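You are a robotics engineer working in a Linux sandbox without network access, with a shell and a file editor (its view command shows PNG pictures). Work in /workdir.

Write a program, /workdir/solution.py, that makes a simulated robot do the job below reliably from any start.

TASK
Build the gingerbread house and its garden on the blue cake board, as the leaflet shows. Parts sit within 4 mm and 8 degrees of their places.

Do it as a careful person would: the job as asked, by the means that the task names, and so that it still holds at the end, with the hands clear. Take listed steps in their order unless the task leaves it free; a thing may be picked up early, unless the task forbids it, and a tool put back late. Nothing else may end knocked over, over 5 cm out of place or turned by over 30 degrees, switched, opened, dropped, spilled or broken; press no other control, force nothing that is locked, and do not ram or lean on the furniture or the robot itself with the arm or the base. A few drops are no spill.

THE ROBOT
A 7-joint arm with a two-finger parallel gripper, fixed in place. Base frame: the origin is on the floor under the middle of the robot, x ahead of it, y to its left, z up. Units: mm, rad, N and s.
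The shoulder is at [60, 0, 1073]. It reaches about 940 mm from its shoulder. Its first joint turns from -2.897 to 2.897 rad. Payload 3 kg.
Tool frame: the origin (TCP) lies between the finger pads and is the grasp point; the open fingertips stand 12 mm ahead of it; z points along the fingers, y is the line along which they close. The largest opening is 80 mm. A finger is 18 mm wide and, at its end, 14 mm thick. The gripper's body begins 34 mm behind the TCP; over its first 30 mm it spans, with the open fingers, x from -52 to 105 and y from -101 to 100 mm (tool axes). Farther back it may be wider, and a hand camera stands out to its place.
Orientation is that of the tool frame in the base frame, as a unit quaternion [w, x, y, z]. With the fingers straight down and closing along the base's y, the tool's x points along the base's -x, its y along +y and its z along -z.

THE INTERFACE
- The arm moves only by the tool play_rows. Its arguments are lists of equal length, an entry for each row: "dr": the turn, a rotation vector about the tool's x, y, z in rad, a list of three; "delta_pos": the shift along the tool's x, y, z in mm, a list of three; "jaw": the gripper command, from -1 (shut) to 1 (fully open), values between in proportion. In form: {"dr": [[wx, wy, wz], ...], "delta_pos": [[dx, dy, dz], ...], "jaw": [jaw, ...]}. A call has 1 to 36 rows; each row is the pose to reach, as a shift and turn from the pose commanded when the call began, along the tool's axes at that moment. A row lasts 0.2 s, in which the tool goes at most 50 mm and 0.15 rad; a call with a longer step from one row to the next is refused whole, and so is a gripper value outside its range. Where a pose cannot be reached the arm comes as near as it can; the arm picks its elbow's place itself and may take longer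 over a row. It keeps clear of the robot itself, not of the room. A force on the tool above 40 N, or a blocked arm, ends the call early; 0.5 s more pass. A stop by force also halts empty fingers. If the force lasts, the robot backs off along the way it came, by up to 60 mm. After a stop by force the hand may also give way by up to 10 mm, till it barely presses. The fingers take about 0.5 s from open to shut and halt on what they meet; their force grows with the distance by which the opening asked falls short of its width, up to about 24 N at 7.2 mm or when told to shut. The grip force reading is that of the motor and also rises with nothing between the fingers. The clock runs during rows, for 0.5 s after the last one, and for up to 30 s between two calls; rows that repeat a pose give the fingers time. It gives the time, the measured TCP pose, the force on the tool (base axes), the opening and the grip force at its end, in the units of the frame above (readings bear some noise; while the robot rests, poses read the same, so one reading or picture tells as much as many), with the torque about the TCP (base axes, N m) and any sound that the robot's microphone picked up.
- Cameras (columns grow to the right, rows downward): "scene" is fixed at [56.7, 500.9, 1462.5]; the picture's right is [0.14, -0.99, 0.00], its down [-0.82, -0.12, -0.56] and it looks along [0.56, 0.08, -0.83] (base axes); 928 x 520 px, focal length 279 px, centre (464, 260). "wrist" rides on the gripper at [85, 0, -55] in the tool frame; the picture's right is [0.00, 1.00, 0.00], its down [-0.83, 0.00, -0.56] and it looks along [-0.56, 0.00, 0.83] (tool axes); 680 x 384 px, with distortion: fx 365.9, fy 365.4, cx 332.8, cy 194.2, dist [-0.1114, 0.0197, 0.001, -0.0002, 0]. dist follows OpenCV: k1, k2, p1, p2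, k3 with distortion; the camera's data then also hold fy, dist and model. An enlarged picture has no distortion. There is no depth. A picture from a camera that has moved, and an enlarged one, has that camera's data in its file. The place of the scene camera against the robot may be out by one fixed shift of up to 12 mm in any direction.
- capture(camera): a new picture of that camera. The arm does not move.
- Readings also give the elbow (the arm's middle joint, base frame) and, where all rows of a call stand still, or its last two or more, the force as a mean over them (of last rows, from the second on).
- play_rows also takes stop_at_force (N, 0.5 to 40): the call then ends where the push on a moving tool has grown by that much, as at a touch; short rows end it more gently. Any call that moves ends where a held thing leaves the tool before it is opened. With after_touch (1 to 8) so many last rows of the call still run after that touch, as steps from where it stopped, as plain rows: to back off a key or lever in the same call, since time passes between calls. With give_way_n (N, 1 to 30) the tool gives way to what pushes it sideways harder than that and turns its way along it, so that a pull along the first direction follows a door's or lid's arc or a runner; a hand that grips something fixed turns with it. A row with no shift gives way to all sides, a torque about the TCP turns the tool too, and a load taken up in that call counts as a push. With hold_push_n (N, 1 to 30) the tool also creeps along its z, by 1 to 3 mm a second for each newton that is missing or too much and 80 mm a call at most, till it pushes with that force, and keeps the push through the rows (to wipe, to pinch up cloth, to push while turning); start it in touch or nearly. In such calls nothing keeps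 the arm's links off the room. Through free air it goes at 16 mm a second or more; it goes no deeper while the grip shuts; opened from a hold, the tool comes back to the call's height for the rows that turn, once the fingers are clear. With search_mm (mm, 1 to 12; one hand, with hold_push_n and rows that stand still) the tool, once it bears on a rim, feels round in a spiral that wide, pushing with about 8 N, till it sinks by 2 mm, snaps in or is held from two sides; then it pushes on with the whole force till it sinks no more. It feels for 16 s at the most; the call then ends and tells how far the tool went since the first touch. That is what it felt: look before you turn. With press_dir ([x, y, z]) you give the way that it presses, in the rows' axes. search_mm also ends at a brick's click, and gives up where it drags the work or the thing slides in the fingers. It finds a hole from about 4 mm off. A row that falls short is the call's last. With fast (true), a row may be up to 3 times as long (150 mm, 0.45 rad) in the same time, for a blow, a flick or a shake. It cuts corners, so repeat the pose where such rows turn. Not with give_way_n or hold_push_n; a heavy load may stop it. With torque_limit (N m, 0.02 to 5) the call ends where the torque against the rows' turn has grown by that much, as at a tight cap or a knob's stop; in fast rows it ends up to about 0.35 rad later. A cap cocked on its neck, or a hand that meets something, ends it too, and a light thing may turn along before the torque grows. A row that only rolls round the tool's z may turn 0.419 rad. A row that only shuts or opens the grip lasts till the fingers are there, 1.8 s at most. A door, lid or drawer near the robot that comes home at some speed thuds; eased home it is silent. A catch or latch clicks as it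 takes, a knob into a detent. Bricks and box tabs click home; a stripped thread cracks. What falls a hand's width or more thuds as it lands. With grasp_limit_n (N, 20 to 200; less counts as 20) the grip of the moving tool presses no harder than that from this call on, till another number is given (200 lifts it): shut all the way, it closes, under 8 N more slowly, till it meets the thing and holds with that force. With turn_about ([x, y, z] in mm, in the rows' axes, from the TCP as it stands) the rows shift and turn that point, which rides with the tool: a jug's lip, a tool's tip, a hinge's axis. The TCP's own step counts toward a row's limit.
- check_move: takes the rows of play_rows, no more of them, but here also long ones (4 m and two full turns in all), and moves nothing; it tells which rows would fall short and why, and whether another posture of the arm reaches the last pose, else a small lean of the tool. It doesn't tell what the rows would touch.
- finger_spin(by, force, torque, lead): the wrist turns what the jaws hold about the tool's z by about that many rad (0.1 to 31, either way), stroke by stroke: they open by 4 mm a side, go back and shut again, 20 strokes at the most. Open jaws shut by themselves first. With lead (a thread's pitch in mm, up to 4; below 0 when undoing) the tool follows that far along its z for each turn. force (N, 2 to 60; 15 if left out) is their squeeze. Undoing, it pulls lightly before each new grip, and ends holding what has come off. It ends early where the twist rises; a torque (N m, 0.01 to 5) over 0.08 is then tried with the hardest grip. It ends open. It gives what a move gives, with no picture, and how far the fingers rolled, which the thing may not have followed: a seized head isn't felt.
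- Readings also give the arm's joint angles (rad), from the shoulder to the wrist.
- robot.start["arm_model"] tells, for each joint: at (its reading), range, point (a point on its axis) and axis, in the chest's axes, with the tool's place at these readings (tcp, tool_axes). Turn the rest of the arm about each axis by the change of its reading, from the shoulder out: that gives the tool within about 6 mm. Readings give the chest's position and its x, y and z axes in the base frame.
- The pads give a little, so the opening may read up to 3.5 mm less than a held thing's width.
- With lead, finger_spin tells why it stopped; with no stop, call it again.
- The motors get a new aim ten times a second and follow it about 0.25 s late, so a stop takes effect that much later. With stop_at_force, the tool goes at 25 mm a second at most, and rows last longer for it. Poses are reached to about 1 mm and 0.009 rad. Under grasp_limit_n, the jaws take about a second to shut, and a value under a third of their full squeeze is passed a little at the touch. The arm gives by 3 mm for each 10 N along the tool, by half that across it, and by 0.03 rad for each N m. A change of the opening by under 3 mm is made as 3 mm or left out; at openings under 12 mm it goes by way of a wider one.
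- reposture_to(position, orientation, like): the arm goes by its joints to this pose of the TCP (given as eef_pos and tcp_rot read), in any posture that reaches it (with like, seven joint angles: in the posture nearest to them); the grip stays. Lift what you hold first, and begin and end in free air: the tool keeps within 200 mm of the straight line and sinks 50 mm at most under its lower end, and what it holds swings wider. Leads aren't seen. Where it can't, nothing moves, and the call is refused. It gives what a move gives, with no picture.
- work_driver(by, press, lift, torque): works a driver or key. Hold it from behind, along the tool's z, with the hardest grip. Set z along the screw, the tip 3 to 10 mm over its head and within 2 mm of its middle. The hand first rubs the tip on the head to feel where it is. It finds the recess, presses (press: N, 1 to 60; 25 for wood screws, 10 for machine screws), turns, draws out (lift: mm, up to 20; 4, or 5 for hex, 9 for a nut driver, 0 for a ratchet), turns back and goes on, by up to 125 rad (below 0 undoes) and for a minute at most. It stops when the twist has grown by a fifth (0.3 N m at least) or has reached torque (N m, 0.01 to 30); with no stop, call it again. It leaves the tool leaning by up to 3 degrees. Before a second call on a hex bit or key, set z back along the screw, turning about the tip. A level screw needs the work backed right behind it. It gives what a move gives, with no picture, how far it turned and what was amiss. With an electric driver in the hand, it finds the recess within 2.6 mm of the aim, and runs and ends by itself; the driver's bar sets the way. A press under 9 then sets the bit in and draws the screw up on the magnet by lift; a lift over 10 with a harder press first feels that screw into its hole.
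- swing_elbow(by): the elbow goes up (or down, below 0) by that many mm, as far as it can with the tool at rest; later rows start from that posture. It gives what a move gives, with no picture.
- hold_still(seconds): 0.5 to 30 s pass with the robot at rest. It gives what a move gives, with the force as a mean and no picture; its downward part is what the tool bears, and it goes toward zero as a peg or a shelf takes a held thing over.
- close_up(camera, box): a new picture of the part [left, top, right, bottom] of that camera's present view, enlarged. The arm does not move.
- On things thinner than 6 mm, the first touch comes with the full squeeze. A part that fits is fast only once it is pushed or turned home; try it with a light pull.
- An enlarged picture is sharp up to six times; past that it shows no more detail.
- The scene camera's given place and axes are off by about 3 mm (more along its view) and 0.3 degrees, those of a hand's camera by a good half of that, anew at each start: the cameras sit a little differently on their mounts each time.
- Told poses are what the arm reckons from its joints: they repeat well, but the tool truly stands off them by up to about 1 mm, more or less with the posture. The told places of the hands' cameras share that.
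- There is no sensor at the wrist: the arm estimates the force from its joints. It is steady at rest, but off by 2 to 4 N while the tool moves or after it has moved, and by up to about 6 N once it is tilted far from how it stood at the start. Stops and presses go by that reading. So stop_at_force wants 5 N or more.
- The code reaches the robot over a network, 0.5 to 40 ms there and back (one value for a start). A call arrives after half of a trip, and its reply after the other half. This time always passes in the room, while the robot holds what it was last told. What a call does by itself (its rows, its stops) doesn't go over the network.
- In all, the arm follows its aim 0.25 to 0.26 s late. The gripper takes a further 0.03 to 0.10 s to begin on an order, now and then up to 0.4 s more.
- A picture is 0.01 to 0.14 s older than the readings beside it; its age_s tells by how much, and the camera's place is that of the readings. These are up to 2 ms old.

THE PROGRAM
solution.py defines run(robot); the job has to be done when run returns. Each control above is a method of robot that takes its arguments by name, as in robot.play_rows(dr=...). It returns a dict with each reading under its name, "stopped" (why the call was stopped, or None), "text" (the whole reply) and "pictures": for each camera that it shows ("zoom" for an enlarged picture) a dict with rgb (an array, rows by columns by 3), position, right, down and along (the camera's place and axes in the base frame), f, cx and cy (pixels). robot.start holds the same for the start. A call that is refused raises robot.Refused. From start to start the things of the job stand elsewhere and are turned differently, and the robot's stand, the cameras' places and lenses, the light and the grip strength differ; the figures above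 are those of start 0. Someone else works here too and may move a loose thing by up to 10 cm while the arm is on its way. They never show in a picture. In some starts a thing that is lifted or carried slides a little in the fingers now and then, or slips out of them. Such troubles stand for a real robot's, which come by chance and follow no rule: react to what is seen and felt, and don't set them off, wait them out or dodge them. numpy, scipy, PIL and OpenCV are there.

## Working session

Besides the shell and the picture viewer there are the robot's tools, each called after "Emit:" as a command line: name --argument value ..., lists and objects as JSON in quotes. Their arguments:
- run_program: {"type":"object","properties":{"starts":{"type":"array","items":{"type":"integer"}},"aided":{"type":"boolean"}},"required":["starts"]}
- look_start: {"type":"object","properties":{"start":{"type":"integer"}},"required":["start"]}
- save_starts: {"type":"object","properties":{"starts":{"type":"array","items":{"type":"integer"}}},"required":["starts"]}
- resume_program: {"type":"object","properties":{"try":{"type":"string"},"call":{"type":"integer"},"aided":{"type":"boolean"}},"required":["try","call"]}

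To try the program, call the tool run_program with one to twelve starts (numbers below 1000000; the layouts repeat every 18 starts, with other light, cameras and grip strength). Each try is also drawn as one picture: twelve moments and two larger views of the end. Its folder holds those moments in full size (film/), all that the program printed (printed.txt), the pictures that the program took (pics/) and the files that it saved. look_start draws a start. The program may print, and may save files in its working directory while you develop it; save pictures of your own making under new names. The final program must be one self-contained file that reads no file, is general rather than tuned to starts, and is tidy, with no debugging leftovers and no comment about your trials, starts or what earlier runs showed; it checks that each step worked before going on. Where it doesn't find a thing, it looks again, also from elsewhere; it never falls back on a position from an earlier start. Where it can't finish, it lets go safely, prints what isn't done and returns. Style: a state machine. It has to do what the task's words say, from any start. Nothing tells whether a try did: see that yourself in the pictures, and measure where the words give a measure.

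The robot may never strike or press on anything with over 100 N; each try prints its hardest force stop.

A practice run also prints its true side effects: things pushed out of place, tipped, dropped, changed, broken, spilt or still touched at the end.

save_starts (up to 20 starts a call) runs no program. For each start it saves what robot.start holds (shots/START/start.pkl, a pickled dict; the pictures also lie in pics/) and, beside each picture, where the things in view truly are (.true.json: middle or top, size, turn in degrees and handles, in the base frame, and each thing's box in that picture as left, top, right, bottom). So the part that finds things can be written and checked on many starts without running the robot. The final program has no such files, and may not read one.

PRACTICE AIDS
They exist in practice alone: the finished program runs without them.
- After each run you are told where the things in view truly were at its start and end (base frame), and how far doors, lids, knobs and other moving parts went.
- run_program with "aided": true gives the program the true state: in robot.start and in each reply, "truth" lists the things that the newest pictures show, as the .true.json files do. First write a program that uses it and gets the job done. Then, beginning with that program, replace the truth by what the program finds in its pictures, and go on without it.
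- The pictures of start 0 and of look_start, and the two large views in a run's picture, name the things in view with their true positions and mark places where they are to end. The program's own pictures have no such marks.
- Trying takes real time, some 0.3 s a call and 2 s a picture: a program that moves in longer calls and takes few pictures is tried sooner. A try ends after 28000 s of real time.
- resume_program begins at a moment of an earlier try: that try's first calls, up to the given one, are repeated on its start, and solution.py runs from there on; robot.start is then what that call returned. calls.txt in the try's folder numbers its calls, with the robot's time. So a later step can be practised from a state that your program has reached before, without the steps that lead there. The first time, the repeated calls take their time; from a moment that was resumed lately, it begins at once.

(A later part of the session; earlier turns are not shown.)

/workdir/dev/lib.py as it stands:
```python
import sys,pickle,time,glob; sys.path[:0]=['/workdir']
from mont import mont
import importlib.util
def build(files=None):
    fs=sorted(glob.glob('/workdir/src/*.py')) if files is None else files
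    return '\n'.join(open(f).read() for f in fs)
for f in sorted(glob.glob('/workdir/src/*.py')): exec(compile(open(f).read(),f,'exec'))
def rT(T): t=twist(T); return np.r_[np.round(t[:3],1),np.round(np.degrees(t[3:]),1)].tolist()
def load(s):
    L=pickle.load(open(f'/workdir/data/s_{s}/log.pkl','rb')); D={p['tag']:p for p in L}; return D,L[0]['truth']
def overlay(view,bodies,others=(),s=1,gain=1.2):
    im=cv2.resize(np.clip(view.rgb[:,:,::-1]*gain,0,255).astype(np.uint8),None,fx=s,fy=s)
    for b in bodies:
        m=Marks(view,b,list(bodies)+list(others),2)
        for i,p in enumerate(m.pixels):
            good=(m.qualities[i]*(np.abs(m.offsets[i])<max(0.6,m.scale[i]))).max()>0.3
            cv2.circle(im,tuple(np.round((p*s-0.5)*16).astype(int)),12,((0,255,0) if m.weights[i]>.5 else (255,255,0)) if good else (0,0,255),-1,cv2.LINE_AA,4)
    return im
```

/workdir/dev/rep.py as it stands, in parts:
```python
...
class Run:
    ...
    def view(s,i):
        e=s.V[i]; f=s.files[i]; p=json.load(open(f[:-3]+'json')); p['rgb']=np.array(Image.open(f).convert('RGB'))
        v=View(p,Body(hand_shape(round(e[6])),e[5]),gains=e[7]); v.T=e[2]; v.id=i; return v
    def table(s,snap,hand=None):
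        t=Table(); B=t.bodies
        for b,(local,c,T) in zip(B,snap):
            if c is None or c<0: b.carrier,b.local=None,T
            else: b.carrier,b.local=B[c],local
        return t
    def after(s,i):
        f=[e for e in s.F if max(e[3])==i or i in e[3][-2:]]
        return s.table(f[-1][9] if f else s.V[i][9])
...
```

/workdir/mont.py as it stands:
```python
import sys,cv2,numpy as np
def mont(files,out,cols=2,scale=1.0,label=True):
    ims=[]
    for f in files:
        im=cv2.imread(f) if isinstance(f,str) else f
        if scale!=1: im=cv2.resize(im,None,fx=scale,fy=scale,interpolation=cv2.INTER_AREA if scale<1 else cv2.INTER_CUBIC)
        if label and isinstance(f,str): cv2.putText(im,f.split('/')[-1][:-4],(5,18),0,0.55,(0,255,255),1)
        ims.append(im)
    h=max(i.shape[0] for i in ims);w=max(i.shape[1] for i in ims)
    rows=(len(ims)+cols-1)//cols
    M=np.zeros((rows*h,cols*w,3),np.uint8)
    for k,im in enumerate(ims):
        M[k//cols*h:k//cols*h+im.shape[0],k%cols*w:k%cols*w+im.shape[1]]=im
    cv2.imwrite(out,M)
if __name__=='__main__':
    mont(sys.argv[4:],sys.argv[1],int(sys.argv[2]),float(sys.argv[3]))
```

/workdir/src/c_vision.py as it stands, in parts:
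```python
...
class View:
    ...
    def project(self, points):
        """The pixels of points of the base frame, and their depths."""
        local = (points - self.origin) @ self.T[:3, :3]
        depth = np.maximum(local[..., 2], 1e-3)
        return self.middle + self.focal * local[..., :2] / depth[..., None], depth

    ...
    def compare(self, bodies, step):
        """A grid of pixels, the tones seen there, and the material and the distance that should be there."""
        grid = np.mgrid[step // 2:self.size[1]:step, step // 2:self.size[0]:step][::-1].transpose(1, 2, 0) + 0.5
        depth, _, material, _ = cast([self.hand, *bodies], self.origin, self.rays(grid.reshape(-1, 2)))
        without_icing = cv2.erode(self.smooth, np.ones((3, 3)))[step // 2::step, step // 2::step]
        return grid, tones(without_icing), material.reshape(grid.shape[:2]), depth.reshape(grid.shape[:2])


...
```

```bash
cd /workdir; cat dev/wrap.py dev/mk.py dev/rep.py dev/ev.sh dev/tr.sh dev/sum.sh; ls dev
```

```text
# ======================= development wrapper =======================
import pickle as _pk, time as _time, traceback as _tb, base64 as _b64
_LOG, _CUR = [], {'call': 0, 'state': '', 'truth': None, 'job': None, 'time': 0}
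def _r(T): t = twist(T); return '[%.1f %.1f %.1f|%.1f %.1f %.1f]' % (*t[:3], *np.degrees(t[3:]))
def _name(b):
    t = _CUR['job'].table
    return getattr(b, 'name', None) or {id(t.board): 'board', id(t.rack): 'rack', id(t.tray): 'tray', id(t.leaflet): 'leaflet'}.get(id(b), '?')
def _say(*a):
    _LOG.append(('say', ' '.join(str(x) for x in a)))
class _Proxy:
    def __init__(self, robot): self.r, self.start, self.Refused = robot, robot.start, robot.Refused
    def __getattr__(self, name):
        def call(**k):
            _CUR['call'] += 1; t = _time.time()
            try: rep = getattr(self.r, name)(**k)
            except self.r.Refused as e:
                _say('   REFUSED', name, str(e)[:200]); raise
            if rep.get('truth'): _CUR['truth'] = rep['truth']
            _CUR['time'] = rep.get('time_s', _CUR['time'])
            _LOG.append(('call', _CUR['call'], name, k, {a: b for a, b in rep.items() if a != 'pictures'}, _time.time() - t))
            if name == 'check_move':
                if 'would fall short' in rep: _say('   short', str(rep['would fall short'])[:160])
            elif name != 'close_up':
                _say('   #%d %s n%d d%s f%s w%.1f g%.0f %s' % (_CUR['call'], name[:4], len(k.get('jaw', [])), np.round(k.get('delta_pos', [[0]])[-1], 1).tolist(), rep['force'], rep['width'], rep['grasp_force'], (rep['stopped'] or '')[:90] + str(rep.get('heard', '') or '')))
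            return rep
        return call
def _snap(job):
    B = job.table.bodies; idx = {id(b): i for i, b in enumerate(B)}; idx[id(job.arm.hand)] = -1
    return [(b.local.copy(), idx[id(b.carrier)] if b.carrier else None, b.T.copy()) for b in B]
_look, _fit, _locate = Arm.look, fit, Table.locate
def _look2(self, camera='wrist', box=None):
    v = _look(self, camera, box); v.id = _CUR['call']
    _LOG.append(('view', v.id, v.T.copy(), v.focal, v.middle, self.T.copy(), self.width, self.gains, _CUR['state'], _snap(_CUR['job']), _CUR['truth']))
    return v
Arm.look = _look2
def _truth_err(b):
    c = b.centre; best = min(_CUR['truth'] or [], key=lambda t: np.linalg.norm(c - t['centre']), default=None)
    if best is None or np.linalg.norm(c - best['centre']) > 12: return ''
    return ' err%s %.0f t%s' % (np.round(c - best['centre'], 1).tolist(), np.degrees(wrapped(2 * (heading(b.T[:3, 0]) - rad(best['yaw']))) / 2), best['tilt'])
def fit(body, views, others, spread, reach, riders=(), frame=None):
    before = body.T; s = _fit(body, views, others, spread, reach, riders, frame)
    if not _CUR.get('quiet'):
        F = before if frame is None else frame
        _say('  fit %s %s %.2f %s%s' % (_name(body), [v.id for v in views], s, _r(inverse(F) @ body.T @ inverse(before) @ F), _truth_err(body)))
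        _LOG.append(('fit', _name(body), _CUR['job'].table.bodies.index(body), [v.id for v in views], s, before, np.array(spread), reach, frame, _snap(_CUR['job'])))
    _CUR['best'] = max(_CUR.get('best', 0), s); _CUR.setdefault('all', []).append(s)
    return s
def _locate2(self, body, *a, **k):
    _CUR['quiet'], _CUR['best'] = True, 0; ok = _locate(self, body, *a, **k); _CUR['quiet'] = False
    _say('  locate', _name(body), [v.id for v in a[0]], ok, '%.2f' % _CUR['best'], _r(body.T), _truth_err(body)); return ok
Table.locate = _locate2
_refit_held = Table.refit_held
def _rh(self, part, squash, views, pads):
    before = part.T; _CUR['quiet'], _CUR['best'], _CUR['all'] = True, 0, []; r = _refit_held(self, part, squash, views, pads); _CUR['quiet'] = False
    _say('  held', part.name, [v.id for v in views], 'as %.2f best %.2f' % (_CUR['all'][0], _CUR['best']), 'MOVED ' + _r(inverse(pads) @ part.T @ inverse(before) @ pads) if gap(before, part.T)[0] > 0.01 else '', _truth_err(part)); return r
Table.refit_held = _rh
_identify = Table.identify
def _id2(self, part, views, guesses):
    _CUR['quiet'], _CUR['best'], _CUR['all'] = True, 0, []; ok = _identify(self, part, views, guesses); _CUR['quiet'] = False
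    seat = _CUR['job'].plan.seated
    _say('  ident', part.name, [v.id for v in views], ok, np.round(_CUR['all'], 2).tolist(), _r(inverse(seat) @ part.T) if gap(seat, part.T)[0] < 20 else 'at' + _r(part.T), _truth_err(part))
    _LOG.append(('fit', part.name, self.bodies.index(part), [v.id for v in views], _CUR['best'], part.T, None, 0, None, _snap(_CUR['job']))); return ok
Table.identify = _id2
def _state(job):
    P = job.table.parts; S = [s for st in job.steps for s in st]; plan = job.plan
    d = dict(snap=_snap(job), seats=[(P.index(s.part) if s.part else None, s.tries) for s in S], corr=job.arm.correction, gains=job.arm.gains, opening=job.arm.opening, plan=None)
    if plan: d['plan'] = {**vars(plan), 'part': P.index(plan.part), 'seat': S.index(plan.seat) if plan.seat in S else 0, 'grip': vars(plan.grip)}
    return _pk.loads(_pk.dumps(d))
def _restore(job, d):
    B, P, S = job.table.bodies, job.table.parts, [s for st in job.steps for s in st]
    for b, (local, c, _) in zip(B, d['snap']): b.carrier, b.local = (None if c is None else job.arm.hand if c < 0 else B[c]), local
    for s, (p, n) in zip(S, d['seats']): s.part, s.tries = (None if p is None else P[p]), n
    job.arm.correction, job.arm.gains, job.arm.opening = d['corr'], d['gains'], d['opening']
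    job.gates = list(S[d['plan']['seat']].gates) if d['plan'] else []
    if d['plan']: p = d['plan']; p.pop('drop', 0); job.plan = Plan(**{**p, 'part': P[p['part']], 'seat': S[p['seat']], 'grip': Grip(**p['grip'])})
def run(robot):
    job = _CUR['job'] = Job(_Proxy(robot)); state = job.find_board; t0 = _time.time(); _CUR['truth'] = robot.start.get('truth')
    if _RESUME:
        name, _CUR['call'], d = _pk.loads(_b64.b64decode(_RESUME)); _restore(job, d); state = getattr(job, name)
    try:
        while state:
            n = _CUR['state'] = state.__name__; p = job.plan
            extra = ''
            if n == 'approach': extra = '%s grip %s%s open %.0f/%.0f try %d' % (p.part.name, _r(p.grip.pose @ inverse(pointing(0))), ' LEAN%.0f' % np.degrees(twist(p.grip.tipped)[3]) if p.grip.span > p.grip.width else '', p.pick_opening, p.place_opening, p.seat.tries)
            if n in ('release', 'check'): extra = p.part.name + ' off ' + _r(inverse(p.seated) @ p.part.T)
            _say('%s @%d t%.0f real%.0f %s' % (n.upper(), _CUR['call'], _CUR['time'], _time.time() - t0, extra))
            _LOG.append(('state', n, _CUR['call'], _state(job)))
            if n == 'choose' and sum(bool(s.part) for st in job.steps for s in st) >= _STOP: break
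            state = state()
    except Exception:
        print(_tb.format_exc()[-900:]); _say(_tb.format_exc())
    finally:
        _LOG.append(('state', 'end', _CUR['call'], _state(job)))
        _pk.dump(_LOG, open('log.pkl', 'wb')); open('trace.txt', 'w').write('\n'.join(e[1] for e in _LOG if e[0] == 'say') + '\n')
        print('real %.0f s, sim %.0f s, calls %d' % (_time.time() - t0, _CUR['time'], _CUR['call']))
"""mk.py final | dev [stop=N] [resume=RUN:CALL]"""
import sys,glob,pickle,base64
src='\n'.join(open(f).read() for f in sorted(glob.glob('/workdir/src/*.py')))
opt=dict(a.split('=') for a in sys.argv[2:])
if sys.argv[1]=='dev':
    res=''
    if 'resume' in opt:
        run,call=opt['resume'].split(':'); L=pickle.load(open(glob.glob(f'/workdir/runs/{run}*/log.pkl')[0],'rb'))
        ev=[e for e in L if e[0]=='state' and e[2]==int(call)]; e=ev[int(opt.get('k',0))]
        res=base64.b64encode(pickle.dumps((opt.get('state',e[1]),e[2],e[3]))).decode(); print('resume at',e[1])
    src+=open('/workdir/dev/wrap.py').read()+f'\n_STOP={opt.get("stop",99)}\n_RESUME={res!r}\n'
    if 'extra' in opt: src+=open(opt['extra']).read()
open('/workdir/solution.py','w').write(src); compile(src,'s','exec'); print(len(src.splitlines()),'lines')
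from lib import *
import json,os
from PIL import Image
class Run:
    def __init__(s,run):
        s.dir=glob.glob(f'/workdir/runs/{run}*')[0] if not os.path.isdir(run) else run
        s.L=pickle.load(open(s.dir+'/log.pkl','rb')); s.V={e[1]:e for e in s.L if e[0]=='view'}; s.C={e[1]:e for e in s.L if e[0]=='call'}
        s.F=[e for e in s.L if e[0]=='fit']; s.S=[e for e in s.L if e[0]=='state']
        s.files=dict(zip(sorted(s.V),sorted(glob.glob(s.dir+'/pics/*_zoom.png'),key=lambda f:int(os.path.basename(f).split('_')[0]))[-len(s.V):]))
    def view(s,i):
        e=s.V[i]; f=s.files[i]; p=json.load(open(f[:-3]+'json')); p['rgb']=np.array(Image.open(f).convert('RGB'))
        v=View(p,Body(hand_shape(round(e[6])),e[5]),gains=e[7]); v.T=e[2]; v.id=i; return v
    def table(s,snap,hand=None):
        t=Table(); B=t.bodies
        for b,(local,c,T) in zip(B,snap):
            if c is None or c<0: b.carrier,b.local=None,T
            else: b.carrier,b.local=B[c],local
        return t
    def after(s,i):
        f=[e for e in s.F if max(e[3])==i or i in e[3][-2:]]
        return s.table(f[-1][9] if f else s.V[i][9])
if __name__=='__main__':
    # rep.py RUN cols scale ids... (prefix r = raw)
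    r=Run(sys.argv[1]); ims=[]
    for a in sys.argv[4:]:
        i=int(a.lstrip('r')); v=r.view(i); t=r.after(i)
        im=np.clip(v.rgb[:,:,::-1]*1.2,0,255).astype(np.uint8) if a[0]=='r' else overlay(v,[b for b in t.bodies[1:] if b.found],[TABLE])
        cv2.putText(im,str(i),(5,18),0,0.55,(0,255,255),1); ims.append(im)
    mont(ims,'/workdir/m.png',int(sys.argv[2]),float(sys.argv[3]))
#!/bin/bash
# ev.sh RUNNO : unusual events of every start
for d in /workdir/runs/$1_*; do r=$(basename $d); echo -n "${r#*_}: "; /workdir/dev/sum.sh $r 400 | awk '
/^AP/{ if($3=="dark"||$3=="pale"||$3=="candy"||$4=="gumdrop") p=$3"-"$4; else p=$3; t=""; if(/LEAN/) t=t" lean"; if(/try [2-9]/) t=t" try"$NF; if(!/try/) t=t" park"; if(t!="") printf "%s%s%s; ", p,$2,t; next}
/^short/{n++;next}
/^BACK_OFF/{printf "B(%s%s) ",p,$2; next}
/^(SEEK|LOST|PUT|SET_|Trace|INSP)/{printf "%s(%s%s) ",$1,p,$2; next}
/^SURV/{if(p!="")printf "SURVEY%s ",$2; next}
/False/{printf "False "; next}
/left the tool|REFU|thud|crash/{printf "[%s] ",substr($0,length($0)-30); next}
END{print "short x" n+0}'; done
#!/bin/bash
# tr.sh RUN FROM TO : trace without settle rows
awk -v a=$2 -v b=$3 '{ if (match($0,/[@#][0-9]+/)) c=substr($0,RSTART+1,RLENGTH-1)+0; if (c>=a && c<=b) print }' /workdir/runs/$1*/trace.txt | grep -v -E "play n[12] .* g[0-9]+ $" | sed -e 's/: the force on the tool changed.*//' -e 's/, /,/g' -e 's/-0\.0/0/g' -e 's/\b0\.0/0/g'| cut -c1-140
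#!/bin/bash
# sum.sh RUN : one line per event
grep -E "^(APPR|LOST|FINI|SEEK|PUT|BACK|SET_|SURV|INSP|Trace)|ident|short|stopped|REFU|MOVED|crack|thud|snap" /workdir/runs/$1*/trace.txt | sed -e 's/: the force on the tool changed[^.]*//' -e 's/; the commanded.*//' -e 's/, /,/g' -e 's/-0\.0\b/0/g' -e 's/\b0\.0\b/0/g' -e 's/ real[0-9]*//' -e 's/ t[0-9]* / /' -e 's/ (1 is at the shoulder)//' -e 's/another posture.*//' -e 's/stopped in row/STOP/' -e 's/APPROACH/AP/' -e 's/ drop 0 / /' -e 's/ try 0//' -e 's/ grip / /' -e 's/ True / /' -e 's/^ *//' -e 's/ err\[.*//' | cut -c1-${2:-110}
audit.py
bundle.py
dry.py
err.py
err2.py
ev.sh
ex1.py
ex10.py
ex11.py
ex12.py
ex13.py
ex14.py
ex15.py
ex2.py
ex3.py
ex4.py
ex5.py
ex6.py
ex7.py
ex8.py
ex9.py
exlib.py
fen.py
grips.py
gum.py
gum2.py
gum3.py
hand.py
held.py
jw.py
lib.py
mk.py
models.py
multi.py
prof.py
rect.py
relerr.py
rep.py
shapefit.py
show.py
showtag.py
sq.py
sub.py
sum.sh
tonesdef.py
tr.sh
tri.py
wrap.py
```

```bash
cd /workdir; dev/tr.sh 036_start103 540 800 | cut -c1-150 | head -150
```

```text
GRASP @540 t858 real1149 
   #541 play n3 d[15.2,2.3,44.3] f[-1.2,0.8,1.0] w33.6 g0 
  fit purple gumdrop [542,543] 0.92 [-1.4 0.3 0.1|0 0 0]
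   #545 play n8 d[8.7,0,21.6] f[-0.6,0.9,0.7] w33.6 g0 
   #546 play n3 d[0,0,0] f[-0.8,0.3,1.7] w22.7 g0 
   #547 play n3 d[0,0,0] f[-0.8,0.2,1.6] w18.2 g8 
LIFT @547 t865 real1157 
   #548 play n6 d[-6.0,0,-14.9] f[-0.9,0.5,-0.4] w18.2 g8 
   #549 play n5 d[-9.3,0,-23.2] f[-0.9,0.1,1.1] w18.2 g8 
CARRY @549 t868 real1161 
   #551 play n21 d[-61.8,366.8,17.7] f[-1.7,0.9,1.3] w18.2 g8 
  held purple gumdrop [552,553] as 0.34 best 0.80 MOVED [-0.2 0.1 -3.4|0 0.3 0] 
  fit board [552] 0.88 [0.1 -1.0 1.0|0 0 0] err[-0.8,-0.4,1.7] -0 t0
INSERT @553 t873 real1171 
   #554 play n7 d[9.0,-0.1,22.5] f[-0.2,0.6,1.2] w18.2 g8 
  held purple gumdrop [555,556] as 0.70 best 0.77 MOVED [0 0.2 0.5|-0.1 1.0 0] 
  fit board [555] 0.83 [-0.2 0 0.8|0 0 0.1] err[-0.9,-0.2,1.4] -0 t0
   #560 play n7 d[3.9,0,9.2] f[2.0,2.9,4.2] w17.9 g7 
  held purple gumdrop [561,562] as 0.40 best 0.54  
  fit board [561] 0.75 [-0.1 0.2 0.7|0 0 0] err[-0.8,-0.1,1.4] -0 t0
RELEASE @562 t882 real1188 purple gumdrop off [-0.7 0.4 3.8|0 0.3 0.1]
   #563 play n3 d[0,0,0] f[-0.9,0.3,0.5] w33.0 g0 
   #564 play n7 d[-10.8,0,-25.1] f[-1.4,-0.1,0.6] w33.0 g0 
CHECK @564 t886 real1193 purple gumdrop off [0 0 0|0 0 0]
   #566 play n13 d[-0.1,15.4,-105.8] f[0.3,1.3,0.6] w33.0 g0 
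   #570 play n22 d[-44.6,-44.7,-0.1] f[0,1.0,0.5] w33.0 g0 
  fit board [567,568,571,572] 0.75 [0.1 0.5 0.2|0 0 0.1] err[-0.3,0.2,0.8] -0 t0
  ident purple gumdrop [567,568,571,572] True [0.76] [1.3 0.5 2.5|2.7 -9.6 -1.8] 
SEEK @572 t894 real1203 
   #574 play n21 d[-30.1,76.9,-96.1] f[-0.4,1.1,0.6] w33.0 g0 
   #575 swin n0 d[0] f[-0.5,1.2,0.6] w33.0 g0 
   #578 play n18 d[-42.8,-70.7,-4.3] f[0,1.2,0.4] w33.0 g0 
   #581 play n16 d[-66.1,34.0,-6.4] f[-0.7,1.1,0.3] w33.0 g0 
   #582 play n15 d[4.0,66.2,-0.1] f[0.6,1.4,-0.4] w33.0 g0 
  fit board [576,579,583] 0.76 [0.3 -0.3 0.3|0 0 0] err[-0.4,-0.2,1.0] -0 t0
  ident purple gumdrop [576,579,583] True [0.84,0.85,0.81,0.82,0.8,0.69,0.73,0.68] [1.8 0.2 2.5|0.2 -11.9 -4.1] 
EXAMINE @583 t913 real1224 
   #585 play n9 d[-18.2,-14.1,71.3] f[0.4,0.4,1.1] w33.0 g0 
   #589 play n26 d[-85.6,-68.1,4.3] f[0.2,1.0,0.2] w33.0 g0 
  ident purple gumdrop [587,591] True [0.88,0.78,0.76,0.81,0.8,0.5,0.58,0.57] [3.0 0.3 3.5|2.2 -20.3 -4.3] 
CHOOSE @591 t926 real1237 
APPROACH @592 t926 real1253 orange gumdrop grip [-1.0 -0.4 20.8|4.3 -21.7 22.2] open 34/34 try 1
   #593 play n3 d[0,0,0] f[0.3,1.0,0.4] w33.0 g0 
   #595 play n17 d[227.9,-235.2,80.1] f[0,1.5,0.6] w33.0 g0 
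   #596 swin n0 d[0] f[-0.7,-0.3,-0.5] w33.0 g0 
  fit orange gumdrop [597,598] 0.94 [1.3 2.8 1.2|0.5 -1.6 -0.2]
  fit orange gumdrop [597,598] 0.94 [1.1 0.5 0.4|0 0 -0.3]
GRASP @598 t940 real1258 
   #599 play n3 d[14.3,2.1,44.8] f[0.5,1.2,0.8] w33.0 g0 
  fit orange gumdrop [600,601] 0.83 [0.9 0.1 0.1|0 0 0]
   #604 play n8 d[8.7,0,21.6] f[-1.1,0.2,1.2] w33.0 g0 
   #605 play n3 d[0,0,0] f[-1.0,0.3,1.2] w22.1 g0 
   #606 play n3 d[0,0,0] f[-1.0,0.3,1.3] w17.9 g7 
LIFT @606 t948 real1265 
   #607 play n6 d[-6.0,0.1,-14.8] f[-0.1,0.1,0.1] w17.9 g8 
   #608 play n5 d[-9.3,0.1,-23.2] f[-0.7,1.8,-0.3] w17.9 g8 
CARRY @608 t951 real1268 
   #610 play n21 d[-236.5,333.0,90.0] f[-0.8,1.3,0.1] w17.9 g8 
  held orange gumdrop [611,612] as 0.39 best 0.62 MOVED [-1.3 0.3 -1.1|0 -0.1 0] 
  fit board [611] 0.89 [-0.2 -0.6 0.8|0 0 -0.1] err[-1.0,-0.5,1.5] -0 t0
INSERT @612 t956 real1275 
   #613 play n6 d[8.6,0,21.4] f[-0.6,1.2,1.1] w17.9 g8 
  held orange gumdrop [614,615] as 0.62 best 0.67  
  fit board [614] 0.86 [0.2 0.5 0.9|0 0.1 0.1] err[-0.5,-0.2,1.5] -0 t0
   #616 play n7 d[3.8,0,9.4] f[-0.6,0.1,5.8] w17.9 g8 
  held orange gumdrop [617,618] as 0.36 best 0.38  
  fit board [617] 0.83 [-0.2 -0.3 0.8|0 0.1 0] err[-0.8,-0.3,1.4] -0 t0
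RELEASE @618 t961 real1285 orange gumdrop off [0.8 0.4 4.2|-0.1 -0.2 0.1]
   #619 play n3 d[0,0,0] f[-0.7,0.9,0.3] w33.9 g0 
   #620 play n7 d[-10.2,-0.1,-25.4] f[0,1.1,1.5] w33.9 g0 
CHECK @620 t966 real1290 orange gumdrop off [0 0 0|0 0 0]
   #622 play n14 d[0.5,-19.2,-103.4] f[0.3,1.6,0.3] w33.9 g0 
   #626 play n22 d[-44.9,44.8,-0.4] f[-0.3,0.8,0.9] w33.9 g0 
  fit board [623,624,627,628] 0.75 [0.4 0.6 0.6|0 0 0] err[-0.1,-0.2,1.2] -0 t0
  ident orange gumdrop [623,624,627,628] False [0.36] [0 0 0|0 0 0] 
SEEK @628 t974 real1300 
   #630 play n18 d[-7.1,-68.8,-96.5] f[-0.4,1.5,1.0] w33.9 g0 
   #631 swin n0 d[0] f[0.7,0.7,1.1] w33.9 g0 
   #634 play n18 d[-43.2,-70.4,-4.4] f[-0.4,2.2,0.9] w33.9 g0 
   #637 play n16 d[-66.2,33.7,-6.6] f[0,1.5,0.5] w33.9 g0 
   #638 play n15 d[4.5,66.4,0.2] f[0.7,1.0,0.9] w33.9 g0 
  fit board [632,635,639] 0.73 [-0.2 -0.2 0.5|0 0 0] err[-0.4,-0.2,1.2] -0 t0
  ident orange gumdrop [632,635,639] True [0.81,0.82,0.82,0.81,0.82,0.6,0.7,0.7] [5.1 1.9 2.5|-12.5 1.2 -126.5] 
EXAMINE @639 t993 real1318 
   #641 play n9 d[-21.0,-7.6,70.9] f[-0.2,1.1,0.7] w33.9 g0 
   #645 play n26 d[-85.6,-67.5,4.3] f[0.4,1.6,0.7] w33.9 g0 
  ident orange gumdrop [643,647] True [0.56,0.35,0.55,0.53,0.55,0.42,0.52,0.49] [8.0 2.4 1.7|-0.2 -3.1 -125.0] 
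CHOOSE @647 t1006 real1331 
APPROACH @648 t1006 real1345 orange gumdrop grip [1.0 -0.4 20.8|4.3 21.7 -22.2] open 34/34 try 2
   #649 play n3 d[0,0,0] f[0.4,1.6,0.6] w33.9 g0 
   #651 play n18 d[-32.9,0.2,40.1] f[-0.4,-0.1,1.2] w33.9 g0 
   #652 play n18 d[-14.5,-24.9,43.2] f[-0.3,0.4,1.0] w33.9 g0 
  fit board [653,654] 0.64 [-0.4 0.2 0.6|0 -0.1 0.1] err[-0.6,0.1,1.2] 0 t0
  fit orange gumdrop [653,654] 0.37 [1.3 -0.7 0|0 0 -0.1]
SEEK @654 t1024 real1353 
   #656 play n24 d[-7.8,-6.2,-86.7] f[0,0.8,0.5] w33.9 g0 
   #657 play n23 d[-3.4,27.6,-76.4] f[-0.4,1.7,0.1] w33.9 g0 
   #660 play n18 d[-42.7,-70.6,-4.1] f[-0.8,1.3,-0.6] w33.9 g0 
   #663 play n16 d[-66.1,33.8,-6.6] f[0.9,1.0,0.5] w33.9 g0 
   #664 play n15 d[4.4,66.7,0.5] f[0.3,1.2,0.4] w33.9 g0 
  fit board [658,661,665] 0.75 [0.4 -0.1 0.3|0 0 -0.1] err[-0.4,-0.3,1.0] -0 t0
  ident orange gumdrop [658,661,665] True [0.81,0.8,0.8,0.8,0.79,0.58,0.6] [-4.9 2.6 2.3|-4.0 -10.2 10.2] 
EXAMINE @665 t1046 real1373 
   #667 play n9 d[-17.8,-14.6,71.9] f[-0.5,2.0,1.3] w33.9 g0 
   #671 play n26 d[-85.7,-67.7,4.4] f[-0.4,0.5,0.8] w33.9 g0 
  ident orange gumdrop [669,673] True [0.56,0.56,0.56,0.53,0.5,0.49,0.52] [-6.8 3.9 2.1|2.5 -3.2 12.7] 
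CHOOSE @673 t1059 real1388 
APPROACH @675 t1059 real1413 orange gumdrop grip [1.4 -0.6 20.6|5.9 29.6 -22.0] open 34/34 try 0
   #676 play n3 d[0,0,0] f[-0.5,0.4,0.8] w33.9 g0 
   #678 play n19 d[-32.7,0.4,40.0] f[-0.9,0.2,0.6] w33.9 g0 
   #679 play n19 d[-14.5,-22.9,43.9] f[-0.3,0.2,1.7] w33.9 g0 
  fit board [680,681] 0.63 [-0.6 -0.1 0.6|0 0 0.1] err[-0.9,0.1,1.3] 0 t0
  fit orange gumdrop [680,681] 0.32 [1.1 -0.4 0|-0.1 0 0]
SEEK @681 t1082 real1420 
   #683 play n25 d[1.8,-7.1,-86.8] f[-0.2,1.7,0.4] w33.9 g0 
   #684 play n24 d[-5.1,23.6,-78.2] f[0.2,1.3,-0.1] w33.9 g0 
   #685 swin n0 d[0] f[-0.7,1.0,1.1] w33.9 g0 
   #688 play n18 d[-42.9,-70.6,-4.4] f[-0.3,1.9,0.5] w33.9 g0 
   #691 play n16 d[-66.1,33.7,-6.5] f[0.6,0.5,0.1] w33.9 g0 
   #692 play n15 d[4.3,66.6,0.4] f[0.3,0.9,0.6] w33.9 g0 
  fit board [686,689,693] 0.75 [0.4 0.1 0.5|0 0 -0.1] err[-0.5,-0.1,1.1] -0 t0
  ident orange gumdrop [686,689,693] True [0.82,0.8,0.8,0.82,0.55,0.47,0.71] at[444.1 305.0 757.0|-11.9 -0.5 -104.7] 
EXAMINE @693 t1106 real1440 
   #695 play n9 d[-17.9,-14.6,71.4] f[0.4,0,1.8] w33.9 g0 
   #699 play n26 d[-85.7,-67.9,4.4] f[0.3,2.0,0.8] w33.9 g0 
  ident orange gumdrop [697,701] True [0.57,0.56,0.55,0.54,0.53,0.52,0.53] at[446.3 306.1 756.3|-0.7 -2.4 -104.1] 
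CHOOSE @701 t1119 real1453 
APPROACH @703 t1119 real1468 orange gumdrop grip [1.4 -0.6 20.6|5.9 29.6 -22.0] open 34/34 try 0
   #704 play n3 d[0,0,0] f[0.2,1.9,0.7] w33.9 g0 
   #706 play n19 d[-34.0,0.1,41.9] f[-0.7,0.2,0.8] w33.9 g0 
   #707 play n18 d[-12.7,-21.9,42.3] f[-0.2,1.3,0.8] w33.9 g0 
  fit board [708,709] 0.64 [-0.1 -0.3 0.5|0 0 0.1] err[-0.8,-0.2,1.2] 0 t0
  fit orange gumdrop [708,709] 0.29 [1.2 -0.6 0|0 0 -0.1]
SEEK @709 t1140 real1476 
   #711 play n25 d[3.2,-8.1,-86.8] f[-1.9,1.0,0.9] w33.9 g0 
   #712 play n24 d[-5.8,23.4,-77.6] f[-0.8,0.8,0.7] w33.9 g0 
   #713 swin n0 d[0] f[-0.9,1.5,0.6] w33.9 g0 
   #716 play n18 d[-43.0,-70.9,-4.3] f[0.6,0.9,0.7] w33.9 g0 
   #719 play n16 d[-66.1,33.7,-6.5] f[-0.7,0.8,0.9] w33.9 g0 
   #720 play n15 d[4.0,66.6,0.2] f[-0.1,0.7,1.1] w33.9 g0 
   #721 swin n0 d[0] f[0.2,1.9,0.7] w33.9 g0 
  fit board [714,717,722] 0.76 [0.4 0.4 0.4|0 0 -0.1] err[-0.3,-0.3,1.1] -0 t0
  ident orange gumdrop [714,717,722] True [0.83,0.83,0.83,0.84,0.7,0.71,0.67] at[443.9 304.6 757.1|-15.4 -7.1 -149.7] 
EXAMINE @722 t1166 real1498 
   #724 play n9 d[-17.7,-14.3,71.4] f[0.4,1.4,0.8] w33.9 g0 
   #728 play n26 d[-85.9,-67.6,4.4] f[-0.9,1.7,0.9] w33.9 g0 
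  ident orange gumdrop [726,730] True [0.58,0.54,0.53,0.53,0.56,0.44,0.52] at[445.4 305.3 756.5|-5.4 -5.7 -149.6] 
CHOOSE @730 t1178 real1511 
APPROACH @732 t1178 real1526 orange gumdrop grip [1.4 0.6 20.6|-5.9 29.6 22.0] open 34/34 try 0
   #733 play n3 d[0,0,0] f[-0.9,1.5,1.1] w33.9 g0 
```

```bash
cd /workdir; dev/tr.sh 036_start110 285 340 | cut -c1-170 | head -70; ls runs/036_start110
```

```text
RELEASE @285 t454 real630 roof off [-1.1 0.7 0.4|0.2 -0.2 0.2]
   #286 play n3 d[0,0,0] f[0.4,-1.3,2.3] w41.9 g0 
   #287 play n12 d[2.8,-0.1,-44.0] f[-0.5,-0.2,-0.7] w41.9 g0 
CHECK @287 t460 real636 roof off [0 0 0|0 0 0]
   #289 play n12 d[-30.2,-6.1,-88.8] f[0.6,0.5,-0.4] w41.9 g0 
   #293 play n22 d[-44.6,44.7,-0.3] f[1.8,0.1,0.8] w41.9 g0 
  fit board [290,291,294,295] 0.69 [-0.2 -0.2 0.2|-0.1 0.2 -0.3] err[-1.5,-2.2,0.9] -0 t0
  ident roof [290,291,294,295] True [0.91,0.91,0.91] [0.2 0 0.2|0 -0.3 0]  err[-1.1,-2.0,0.6] -0 t38
CHOOSE @295 t468 real648 
APPROACH @296 t468 real649 chimney grip [0 0 35.0|0 0 180.0] open 40/40 try 1
   #297 play n3 d[0,0,0] f[1.7,-0.1,0.8] w38.7 g0 
   #299 play n15 d[131.2,-215.7,128.0] f[1.1,1.7,0.4] w38.7 g0 
  fit chimney [300,301] 07 [-2.9 0.4 1.2|-0.9 -1.9 -0.8]
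SEEK @301 t477 real653 
   #303 play n11 d[76.3,21.4,-145.6] f[1.7,0.3,0.1] w38.7 g0 
   #306 play n18 d[-43.3,-70.7,-4.3] f[1.3,0.3,1.0] w38.7 g0 
   #309 play n16 d[-66.0,33.9,-6.4] f[1.4,-1.3,0.4] w38.7 g0 
   #310 play n15 d[3.9,66.7,0.4] f[0.3,-0.8,0.5] w38.7 g0 
  fit tray [304,307,311] 0.66 [0.5 -0.6 -0.2|0 0 -0.2]
  ident chimney [304,307,311] True [01,02,02,0.71,0.74,0.73,0.71,0.75,0.73,0.71,0.74,0.73,08,0.12,0.12,09,0.11,0.13,09,0.1,09] at[660.7 99.6
EXAMINE @311 t491 real677 
   #313 play n10 d[-29.8,65.4,71.0] f[0.2,0.3,1.5] w38.7 g0 
   #317 play n26 d[-85.5,-67.9,4.2] f[0.2,1.3,0.8] w38.7 g0 
  ident chimney [315,319] True [0.86,0.86,0.86,0.66,0.86,0.86,0.75,0.86,0.86,0.67,0.86,0.86,0.12,0.13,0.19,0.16,0.18,0.21,0.13,0.18,0.19] at
CHOOSE @319 t509 real699 
calls.txt
film
film.png
log.pkl
pics
printed.txt
solution.py
trace.txt
```

```bash
cd /workdir/dev; python3 rep.py 036_start103 3 0.75 r612 r615 r618 618 r624 r628 r643 643 r647
```

```text
(no output)
```

View /workdir/m.png

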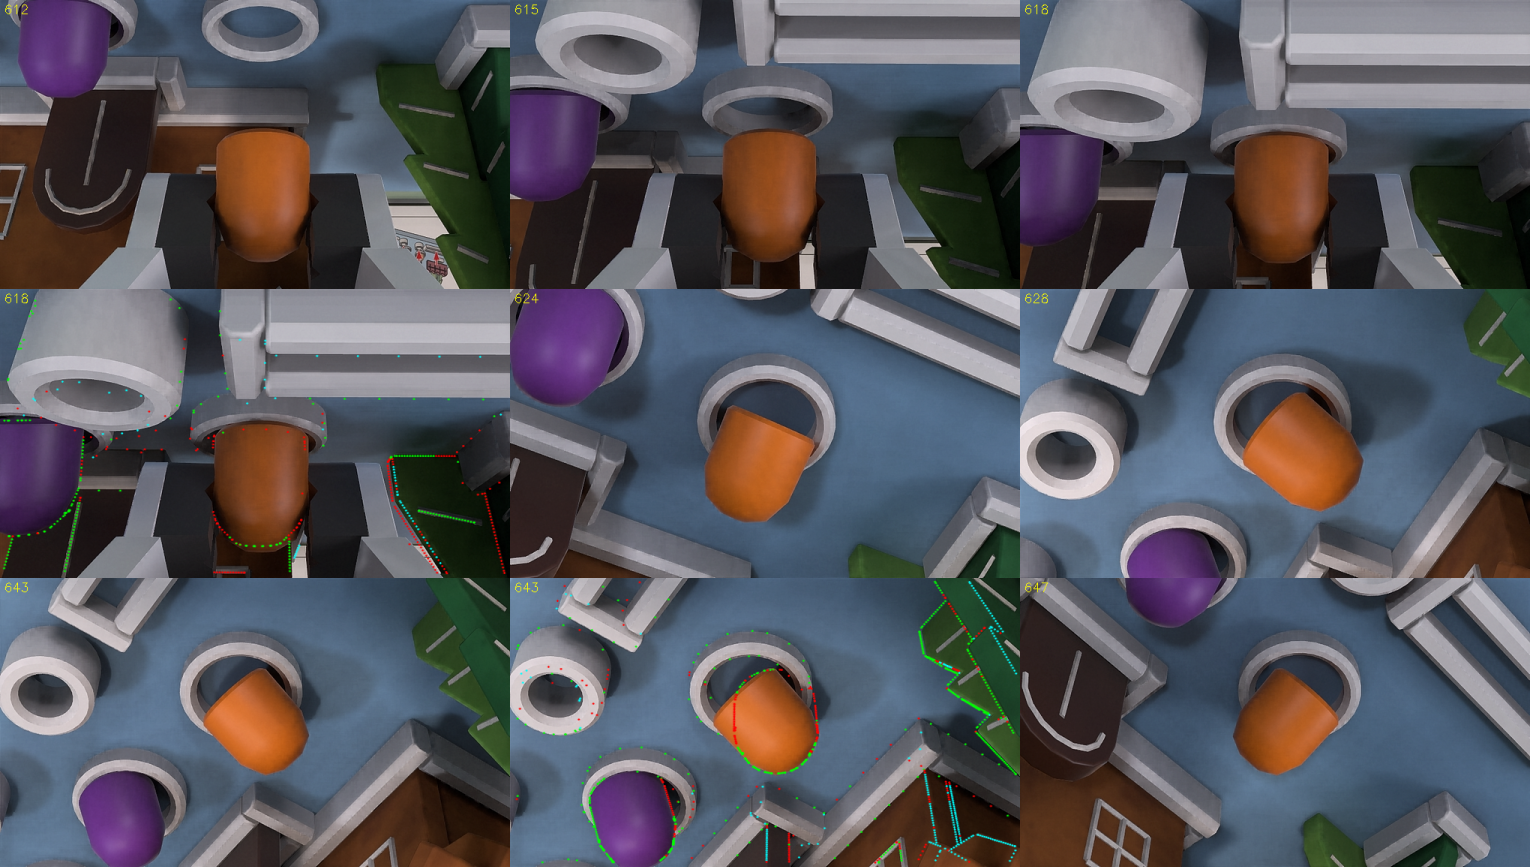

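```bash
cd /workdir; for d in runs/036_*; do echo "== ${d##*_}"; awk '/^APPROACH/{on=($0~/gumdrop/)} on' $d/trace.txt | grep -E "^APPR|held|^RELE|ident|^BACK" | sed -e 's/ t[0-9]* real[0-9]*//' -e 's/gumdrop//' -e 's/-0\.0\b/0/g' -e 's/\b0\.0\b/0/g' -e 's/ open.*//' -e 's/\[[0-9,  ]*\] //' -e 's/  held [a-z]* */h /' -e 's/RELEASE @[0-9]* [a-z]* */R /' -e 's/  ident [a-z]* */I /' -e 's/APPROACH /\n/' -e 's/best //' -e 's/MOVED //' -e 's/as //' -e 's/grip \[[^|]*|/[/' -e 's/True \[\([0-9.]*\)[^]]*\]/\1/' | tr '\n' ' ' | sed -e 's/ @/\n@/g' | cut -c1-260 | head -8; echo; done
```

```text
== start100

@560 purple  [-30.1 -6.0 -154.9] h 0.36 0.68 [0.1 0.2 2.4|0 1.0 0]  h 0.53 0.53   h 0.28 0.37   R off [0.4 0.2 2.7|0.4 0.1 0.2] I 0.83 [-0.5 -0.1 0.5|0.4 1.5 -4.0]  
@604 orange  [-4.3 -21.7 -22.2] h 0.48 0.55   h 0.47 0.47   h 0.20 0.37   R off [-0.1 -0.1 1.4|0.3 0 -0.2] I 0.79 [0.7 -0.7 0|-1.5 -0.2 -4.3]  
@642 yellow  [8.6 -20.9 44.4] h 0.60 0.67 [-0.1 0 0.7|0 1.6 0]  h 0.63 0.63   h 0.43 0.44   R off [0.4 0.2 2.5|0.3 -0.1 0.1] I 0.87 [0.4 0.5 0.1|1.8 -1.0 -0.5]  

== start101

== start102

@488 purple  [21.6 -14.4 110.9] h 0.43 0.50   h 0.40 0.46   h 0.19 0.45   R off [-0.1 0.5 3.2|-0.2 0.2 -0.2] I 0.79 [-0.5 -0.7 0.2|-0.2 0.3 -1.7]  
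@527 orange  [-13.0 -19.4 -66.6] h 0.45 0.46   h 0.46 0.47   h 0.18 0.41   R off [-0.3 0.3 2.2|0.1 0 -0.3] I 0.79 [0.3 1.0 0.3|1.5 -0.8 -0.1]  
@568 yellow  [-8.6 -20.9 -44.4] h 0.56 0.57   h 0.53 0.55   h 0.25 0.45   R off [0 -0.2 1.7|0.2 0.1 0.1] I 0.85 [0.4 0 0.5|0 -0.6 -1.2]  

== start103

@495 yellow  [-21.6 -14.4 -110.9] h 0.55 0.60   h 0.53 0.61 [-0.1 0.4 0.4|0 0.7 0]  h 0.31 0.47   R off [0.3 0 2.1|0.1 -0.1 0.1] I 0.84 [0.5 0.3 0.8|-1.3 0.4 -2.2]  
@534 purple  [34.3 0 176.7] h 0.34 0.80 [-0.2 0.1 -3.4|0 0.3 0]  h 0.70 0.77 [0 0.2 0.5|-0.1 1.0 0]  h 0.40 0.54   R off [-0.7 0.4 3.8|0 0.3 0.1] I 0.76 [1.3 0.5 2.5|2.7 -9.6 -1.8]  I 0.84 [1.8 0.2 2.5|0.2 -11.9 -4.1]  I 0.88 [3.0 0.3 3.5|2.2 -20.3 -4.3]  
@592 orange  [4.3 -21.7 22.2] h 0.39 0.62 [-1.3 0.3 -1.1|0 -0.1 0]  h 0.62 0.67   h 0.36 0.38   R off [0.8 0.4 4.2|-0.1 -0.2 0.1] I False [0.36] [0 0 0|0 0 0]  I 0.81 [5.1 1.9 2.5|-12.5 1.2 -126.5]  I 0.56 [8.0 2.4 1.7|-0.2 -3.1 -125.0]  
@648 orange  [4.3 21.7 -22.2] I 0.81 [-4.9 2.6 2.3|-4.0 -10.2 10.2]  I 0.56 [-6.8 3.9 2.1|2.5 -3.2 12.7]  
@675 orange  [5.9 29.6 -22.0] I 0.82 at[444.1 305.0 757.0|-11.9 -0.5 -104.7]  I 0.57 at[446.3 306.1 756.3|-0.7 -2.4 -104.1]  
@703 orange  [5.9 29.6 -22.0] I 0.83 at[443.9 304.6 757.1|-15.4 -7.1 -149.7]  I 0.58 at[445.4 305.3 756.5|-5.4 -5.7 -149.6]  
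@732 orange  [-5.9 29.6 22.0] I 0.83 at[443.9 304.6 756.9|-15.1 -7.9 -151.5]  I 0.57 at[445.8 305.4 756.6|-3.7 -5.3 -150.4]  

== start104

@559 purple  [-17.3 -17.3 -88.8] h 0.57 0.65 [-1.1 0.4 1.5|0 0.8 0]  h 0.49 0.49   h 0.30 0.40   R off [-0.3 -0.3 2.1|0.1 -0.1 -0.5] I 0.85 [-0.3 0.3 0.4|-0.9 1.6 1.0]  
@598 orange  [17.3 -17.3 88.8] h 0.42 0.48   h 0.34 0.38   h 0.11 0.25   R off [0 -0.2 2.2|-0.2 0.3 0.2] I 0.77 [-0.3 0.7 0.4|0.4 -1.6 4.0]  
@634 yellow  [30.1 -6.0 154.9] h 0.59 0.61   h 0.52 0.54   h 0.40 0.40   R off [0.3 -0.3 2.1|-0.1 -0.2 0.2] I 0.87 [-0.6 0.3 0.3|1.5 -0.3 -0.9]  

== start105

@503 purple  [-25.8 -10.7 -133.0] h 0.57 0.59   h 0.48 0.48   h 0.17 0.41   R off [-0.3 0.5 1.2|0.1 0.1 -0.1] I 0.77 [-0.3 -0.1 0.1|0.9 0.2 2.1]  
@542 orange  [-4.3 -21.7 -22.2] h 0.46 0.46   h 0.50 0.50   h 0.20 0.33   R off [-0.1 -0.2 2.1|0.1 -0.1 0.1] I 0.74 [0.6 0.3 0|1.7 -1.2 1.8]  
@581 yellow  [-4.3 -21.7 -22.2] h 0.47 0.52   h 0.48 0.56   h 0.24 0.48   R off [0.5 0.7 1.8|0.1 -0.3 0] I 0.81 [0.3 0.8 0|0.2 -0.5 1.7]  

== start106

@576 purple  [-25.8 -10.7 -133.0] h 0.50 0.74 [-1.1 0.2 -1.1|0 0.4 0]  h 0.67 0.67   h 0.39 0.45   R off [-0.1 -1.1 4.4|-0.3 0.1 0.1] I 0.7 [0.5 0.8 2.5|5.2 -4.2 2.2]  I 0.8 [0.4 1.9 2.0|12.0 4.4 -86.8]  I 0.78 [0.1 1.9 2.6|11.4 6.5 -85.1]  
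@632 orange  [-4.3 -21.7 -22.2] I 0 at[687.0 226.6 743.6|-2.1 -1.0 157.3]  I 0.94 at[686.4 226.4 744.0|-0.5 0.7 158.2]  
@661 yellow  [-21.6 -14.4 -110.9] h 0.39 0.58   h 0.37 0.60 [-0.2 0.2 -2.1|0 2.3 0]  h 0.35 0.38   R off [-0.6 -1.0 4.2|-0.2 -0.1 -0.1] I 0.82 [0.2 0.2 0.3|-0.5 -1.0 -1.9]  
@699 orange  [-8.6 -20.9 -44.4] h 0.47 0.47   h 0.43 0.46   h 0.16 0.39   R off [0.1 0.8 2.3|0 -0.1 0.2] I 0.7 [0.8 0.8 -0.3|0.7 -1.7 -0.1]  
@738 purple  [-14.5 -35.1 -43.4] h 0.20 0.53   h 0.17 0.44   h 0.18 0.36   R off [0.1 -0.3 2.5|0 -0.1 0.1] I 0.98 [-2.0 0.6 -0.9|-0.7 -0.2 -2.0]  
@777 purple  [-8.6 -20.9 -44.4] h 0.57 0.62   h 0.49 0.50   h 0.24 0.35   R off [-0.4 -0.3 2.3|0.2 -0.2 0.1] I 0.75 [0.3 0.1 0.1|0.7 -2.2 -1.4]  

== start107

@505 purple  [-4.3 -21.7 -22.2] h 0.67 0.68   h 0.59 0.64   h 0.35 0.52   R off [0 -0.5 4.0|0.2 0.1 0] I 0.8 [0.8 -0.1 0.2|0 -0.2 5.2]  
@544 orange  [-4.3 -21.7 -22.2] h 0.57 0.57   h 0.56 0.57   h 0.22 0.32   R off [0.4 0 2.0|0.2 0.2 0.5] I 0.8 [1.5 0.2 -0.2|0.8 -1.9 5.0]  
@580 yellow  [13.0 -19.4 66.6] h 0.55 0.56   h 0.58 0.62   h 0.21 0.37   R off [-0.1 -0.3 2.1|-0.2 0 -0.2] I 0.85 [-0.2 0.8 0.3|1.5 -0.1 1.9]  

== start108

@535 orange  [-8.6 -20.9 -44.4] h 0.44 0.52   h 0.53 0.57   h 0.33 0.35   R off [0 0.9 1.7|0 0.1 0] I 0.84 [1.1 0.6 0.5|0.6 -1.7 -0.4]  
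@573 purple  [21.6 -14.4 110.9] h 0.63 0.69   h 0.47 0.62 [0.9 0.5 -0.1|-0.1 -0.7 0.1]  h 0.34 0.45   R off [-0.4 -0.5 2.2|-0.1 -0.1 -0.2] I 0.86 [-0.9 0.6 0|-0.8 2.4 0.1]  
@616 yellow  [30.1 -6.0 154.9] h 0.53 0.60 [-0.1 0.3 0.5|0 0.4 0]  h 0.61 0.66   h 0.40 0.45   R off [0.6 0.7 2.2|0.2 -0.2 -0.2] I 0.86 [0 0.6 0.3|-0.9 -0.6 0]  

== start109

@507 purple  [-4.3 -21.7 -22.2] h 0.65 0.66   h 0.61 0.61   h 0.28 0.45   R off [-0.5 -0.7 1.7|0.3 0.1 -0.2] I 0.83 [0.2 -0.6 0.2|-0.2 -0.1 1.6]  
@546 orange  [-13.0 -19.4 -66.6] h 0.56 0.56   h 0.61 0.61   h 0.26 0.43   R off [0.7 0.2 1.5|0.1 -0.3 0.2] I 0.83 [0.8 -0.8 0.1|-0.7 -1.4 -4.3]  
@586 yellow  [30.1 -6.0 154.9] h 0.57 0.57   h 0.69 0.69   h 0.33 0.46   R off [0.4 0.7 1.9|0.1 0 -0.2] I 0.86 [-0.7 0.7 0.4|0.4 1.0 3.4]  

== start110

== start111

@510 purple  [30.1 -6.0 154.9] h 0.64 0.65   h 0.64 0.64   h 0.29 0.41   R off [0.3 0 2.6|0 0.2 0.1] I 0.8 [-0.6 0 0|-0.2 2.3 -2.5]  
@550 orange  [-30.1 -6.0 -154.9] h 0.56 0.58   h 0.62 0.62   h 0.31 0.39   R off [0 -0.2 1.5|-0.1 0 -0.1] I 0.76 [-0.8 -0.1 -0.1|0.5 -0.1 3.1]  
@592 yellow  [-8.6 -20.9 -44.4] I 0.01 at[569.7 73.2 744.0|-2.1 -0.9 -55.9]  I 0.98 at[569.6 73.7 744.4|0.1 -0.3 -123.9]  
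@618 yellow  [-21.6 -14.4 -110.9] h 0.59 0.59   h 0.67 0.67   h 0.39 0.44   R off [-0.2 0.4 2.2|0.1 0 0.1] I 0.82 [-0.5 -0.7 0|0.1 0.5 2.2]  
```

```bash
cd /workdir/dev; cat lib.py | head -60; cat > gv.py <<'E'
from rep import *
def sil(v,body,im,col):
    g,_,m,_=v.compare([body],1); mask=(m==body.shape.materials[0]).astype(np.uint8)
    c,_=cv2.findContours(mask,cv2.RETR_LIST,cv2.CHAIN_APPROX_NONE); cv2.drawContours(im,c,-1,col,1)
ims=[]
for a in sys.argv[1:]:
    run,i=a.split(':'); r=Run(run); i=int(i); v=r.view(i); t=r.table(r.V[i][9])
    st=[s for s in r.S if s[2]<=i][-1]; p=t.parts[st[3]['plan']['part']]
    im=np.clip(v.rgb[:,:,::-1]*1.3,0,255).astype(np.uint8).copy()
    sil(v,p,im,(0,255,0)); q=r.after(i).parts[st[3]['plan']['part']]
    c=v.project(p.centre)[0].astype(int); x0=int(np.clip(c[0]-150,0,380))
    im=im[:,x0:x0+300].copy(); cv2.putText(im,a[-7:]+' '+st[1],(5,18),0,0.55,(0,255,255),1); ims.append(im)
mont(ims,'/workdir/m.png',5,1.0)
E
grep -n -E "^(GRASP|CARRY|INSERT)|gumdrop \[" ../runs/036_start106/trace.txt | awk -F'[@\\[]' '$2+0>570 && $2+0<612' | cut -c1-100
```

```text
import sys,pickle,time,glob; sys.path[:0]=['/workdir']
from mont import mont
import importlib.util
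def build(files=None):
    fs=sorted(glob.glob('/workdir/src/*.py')) if files is None else files
    return '\n'.join(open(f).read() for f in fs)
for f in sorted(glob.glob('/workdir/src/*.py')): exec(compile(open(f).read(),f,'exec'))
def rT(T): t=twist(T); return np.r_[np.round(t[:3],1),np.round(np.degrees(t[3:]),1)].tolist()
def load(s):
    L=pickle.load(open(f'/workdir/data/s_{s}/log.pkl','rb')); D={p['tag']:p for p in L}; return D,L[0]['truth']
def overlay(view,bodies,others=(),s=1,gain=1.2):
    im=cv2.resize(np.clip(view.rgb[:,:,::-1]*gain,0,255).astype(np.uint8),None,fx=s,fy=s)
    for b in bodies:
        m=Marks(view,b,list(bodies)+list(others),2)
        for i,p in enumerate(m.pixels):
            good=(m.qualities[i]*(np.abs(m.offsets[i])<max(0.6,m.scale[i]))).max()>0.3
            cv2.circle(im,tuple(np.round((p*s-0.5)*16).astype(int)),12,((0,255,0) if m.weights[i]>.5 else (255,255,0)) if good else (0,0,255),-1,cv2.LINE_AA,4)
    return im
675:  fit purple gumdrop [580, 581] 0.87 [-0.7 -2.0 0.8|-1.5 1.0 0.4]
676:  fit purple gumdrop [580, 581] 0.86 [-0.6 -0.5 0.2|-0.0 -0.0 0.2]
677:GRASP @581 t877 real1206 
679:  fit purple gumdrop [583, 584] 0.51 [-0.2 -0.2 0.0|0.0 -0.0 0.0]
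686:CARRY @589 t887 real1216 
690:  held purple gumdrop [594, 595] as 0.50 best 0.74 MOVED [-1.1 0.2 -1.1|-0.0 0.4 0.0] 
692:INSERT @595 t896 real1230 
694:  held purple gumdrop [597, 598] as 0.67 best 0.67  
699:  held purple gumdrop [602, 603] as 0.39 best 0.45  
708:  ident purple gumdrop [608, 609, 612, 613] True [0.7] [0.5 0.8 2.5|5.2 -4.2 2.2] 
```

```bash
cd /workdir/dev; python3 gv.py 036_start103:539 036_start103:543 036_start103:553 036_start103:556 036_start103:562 036_start103:598 036_start103:601 036_start103:612 036_start103:615 036_start103:618 036_start106:581 036_start106:584 036_start106:595 036_start106:598 036_start106:603
```

```text
(no output)
```

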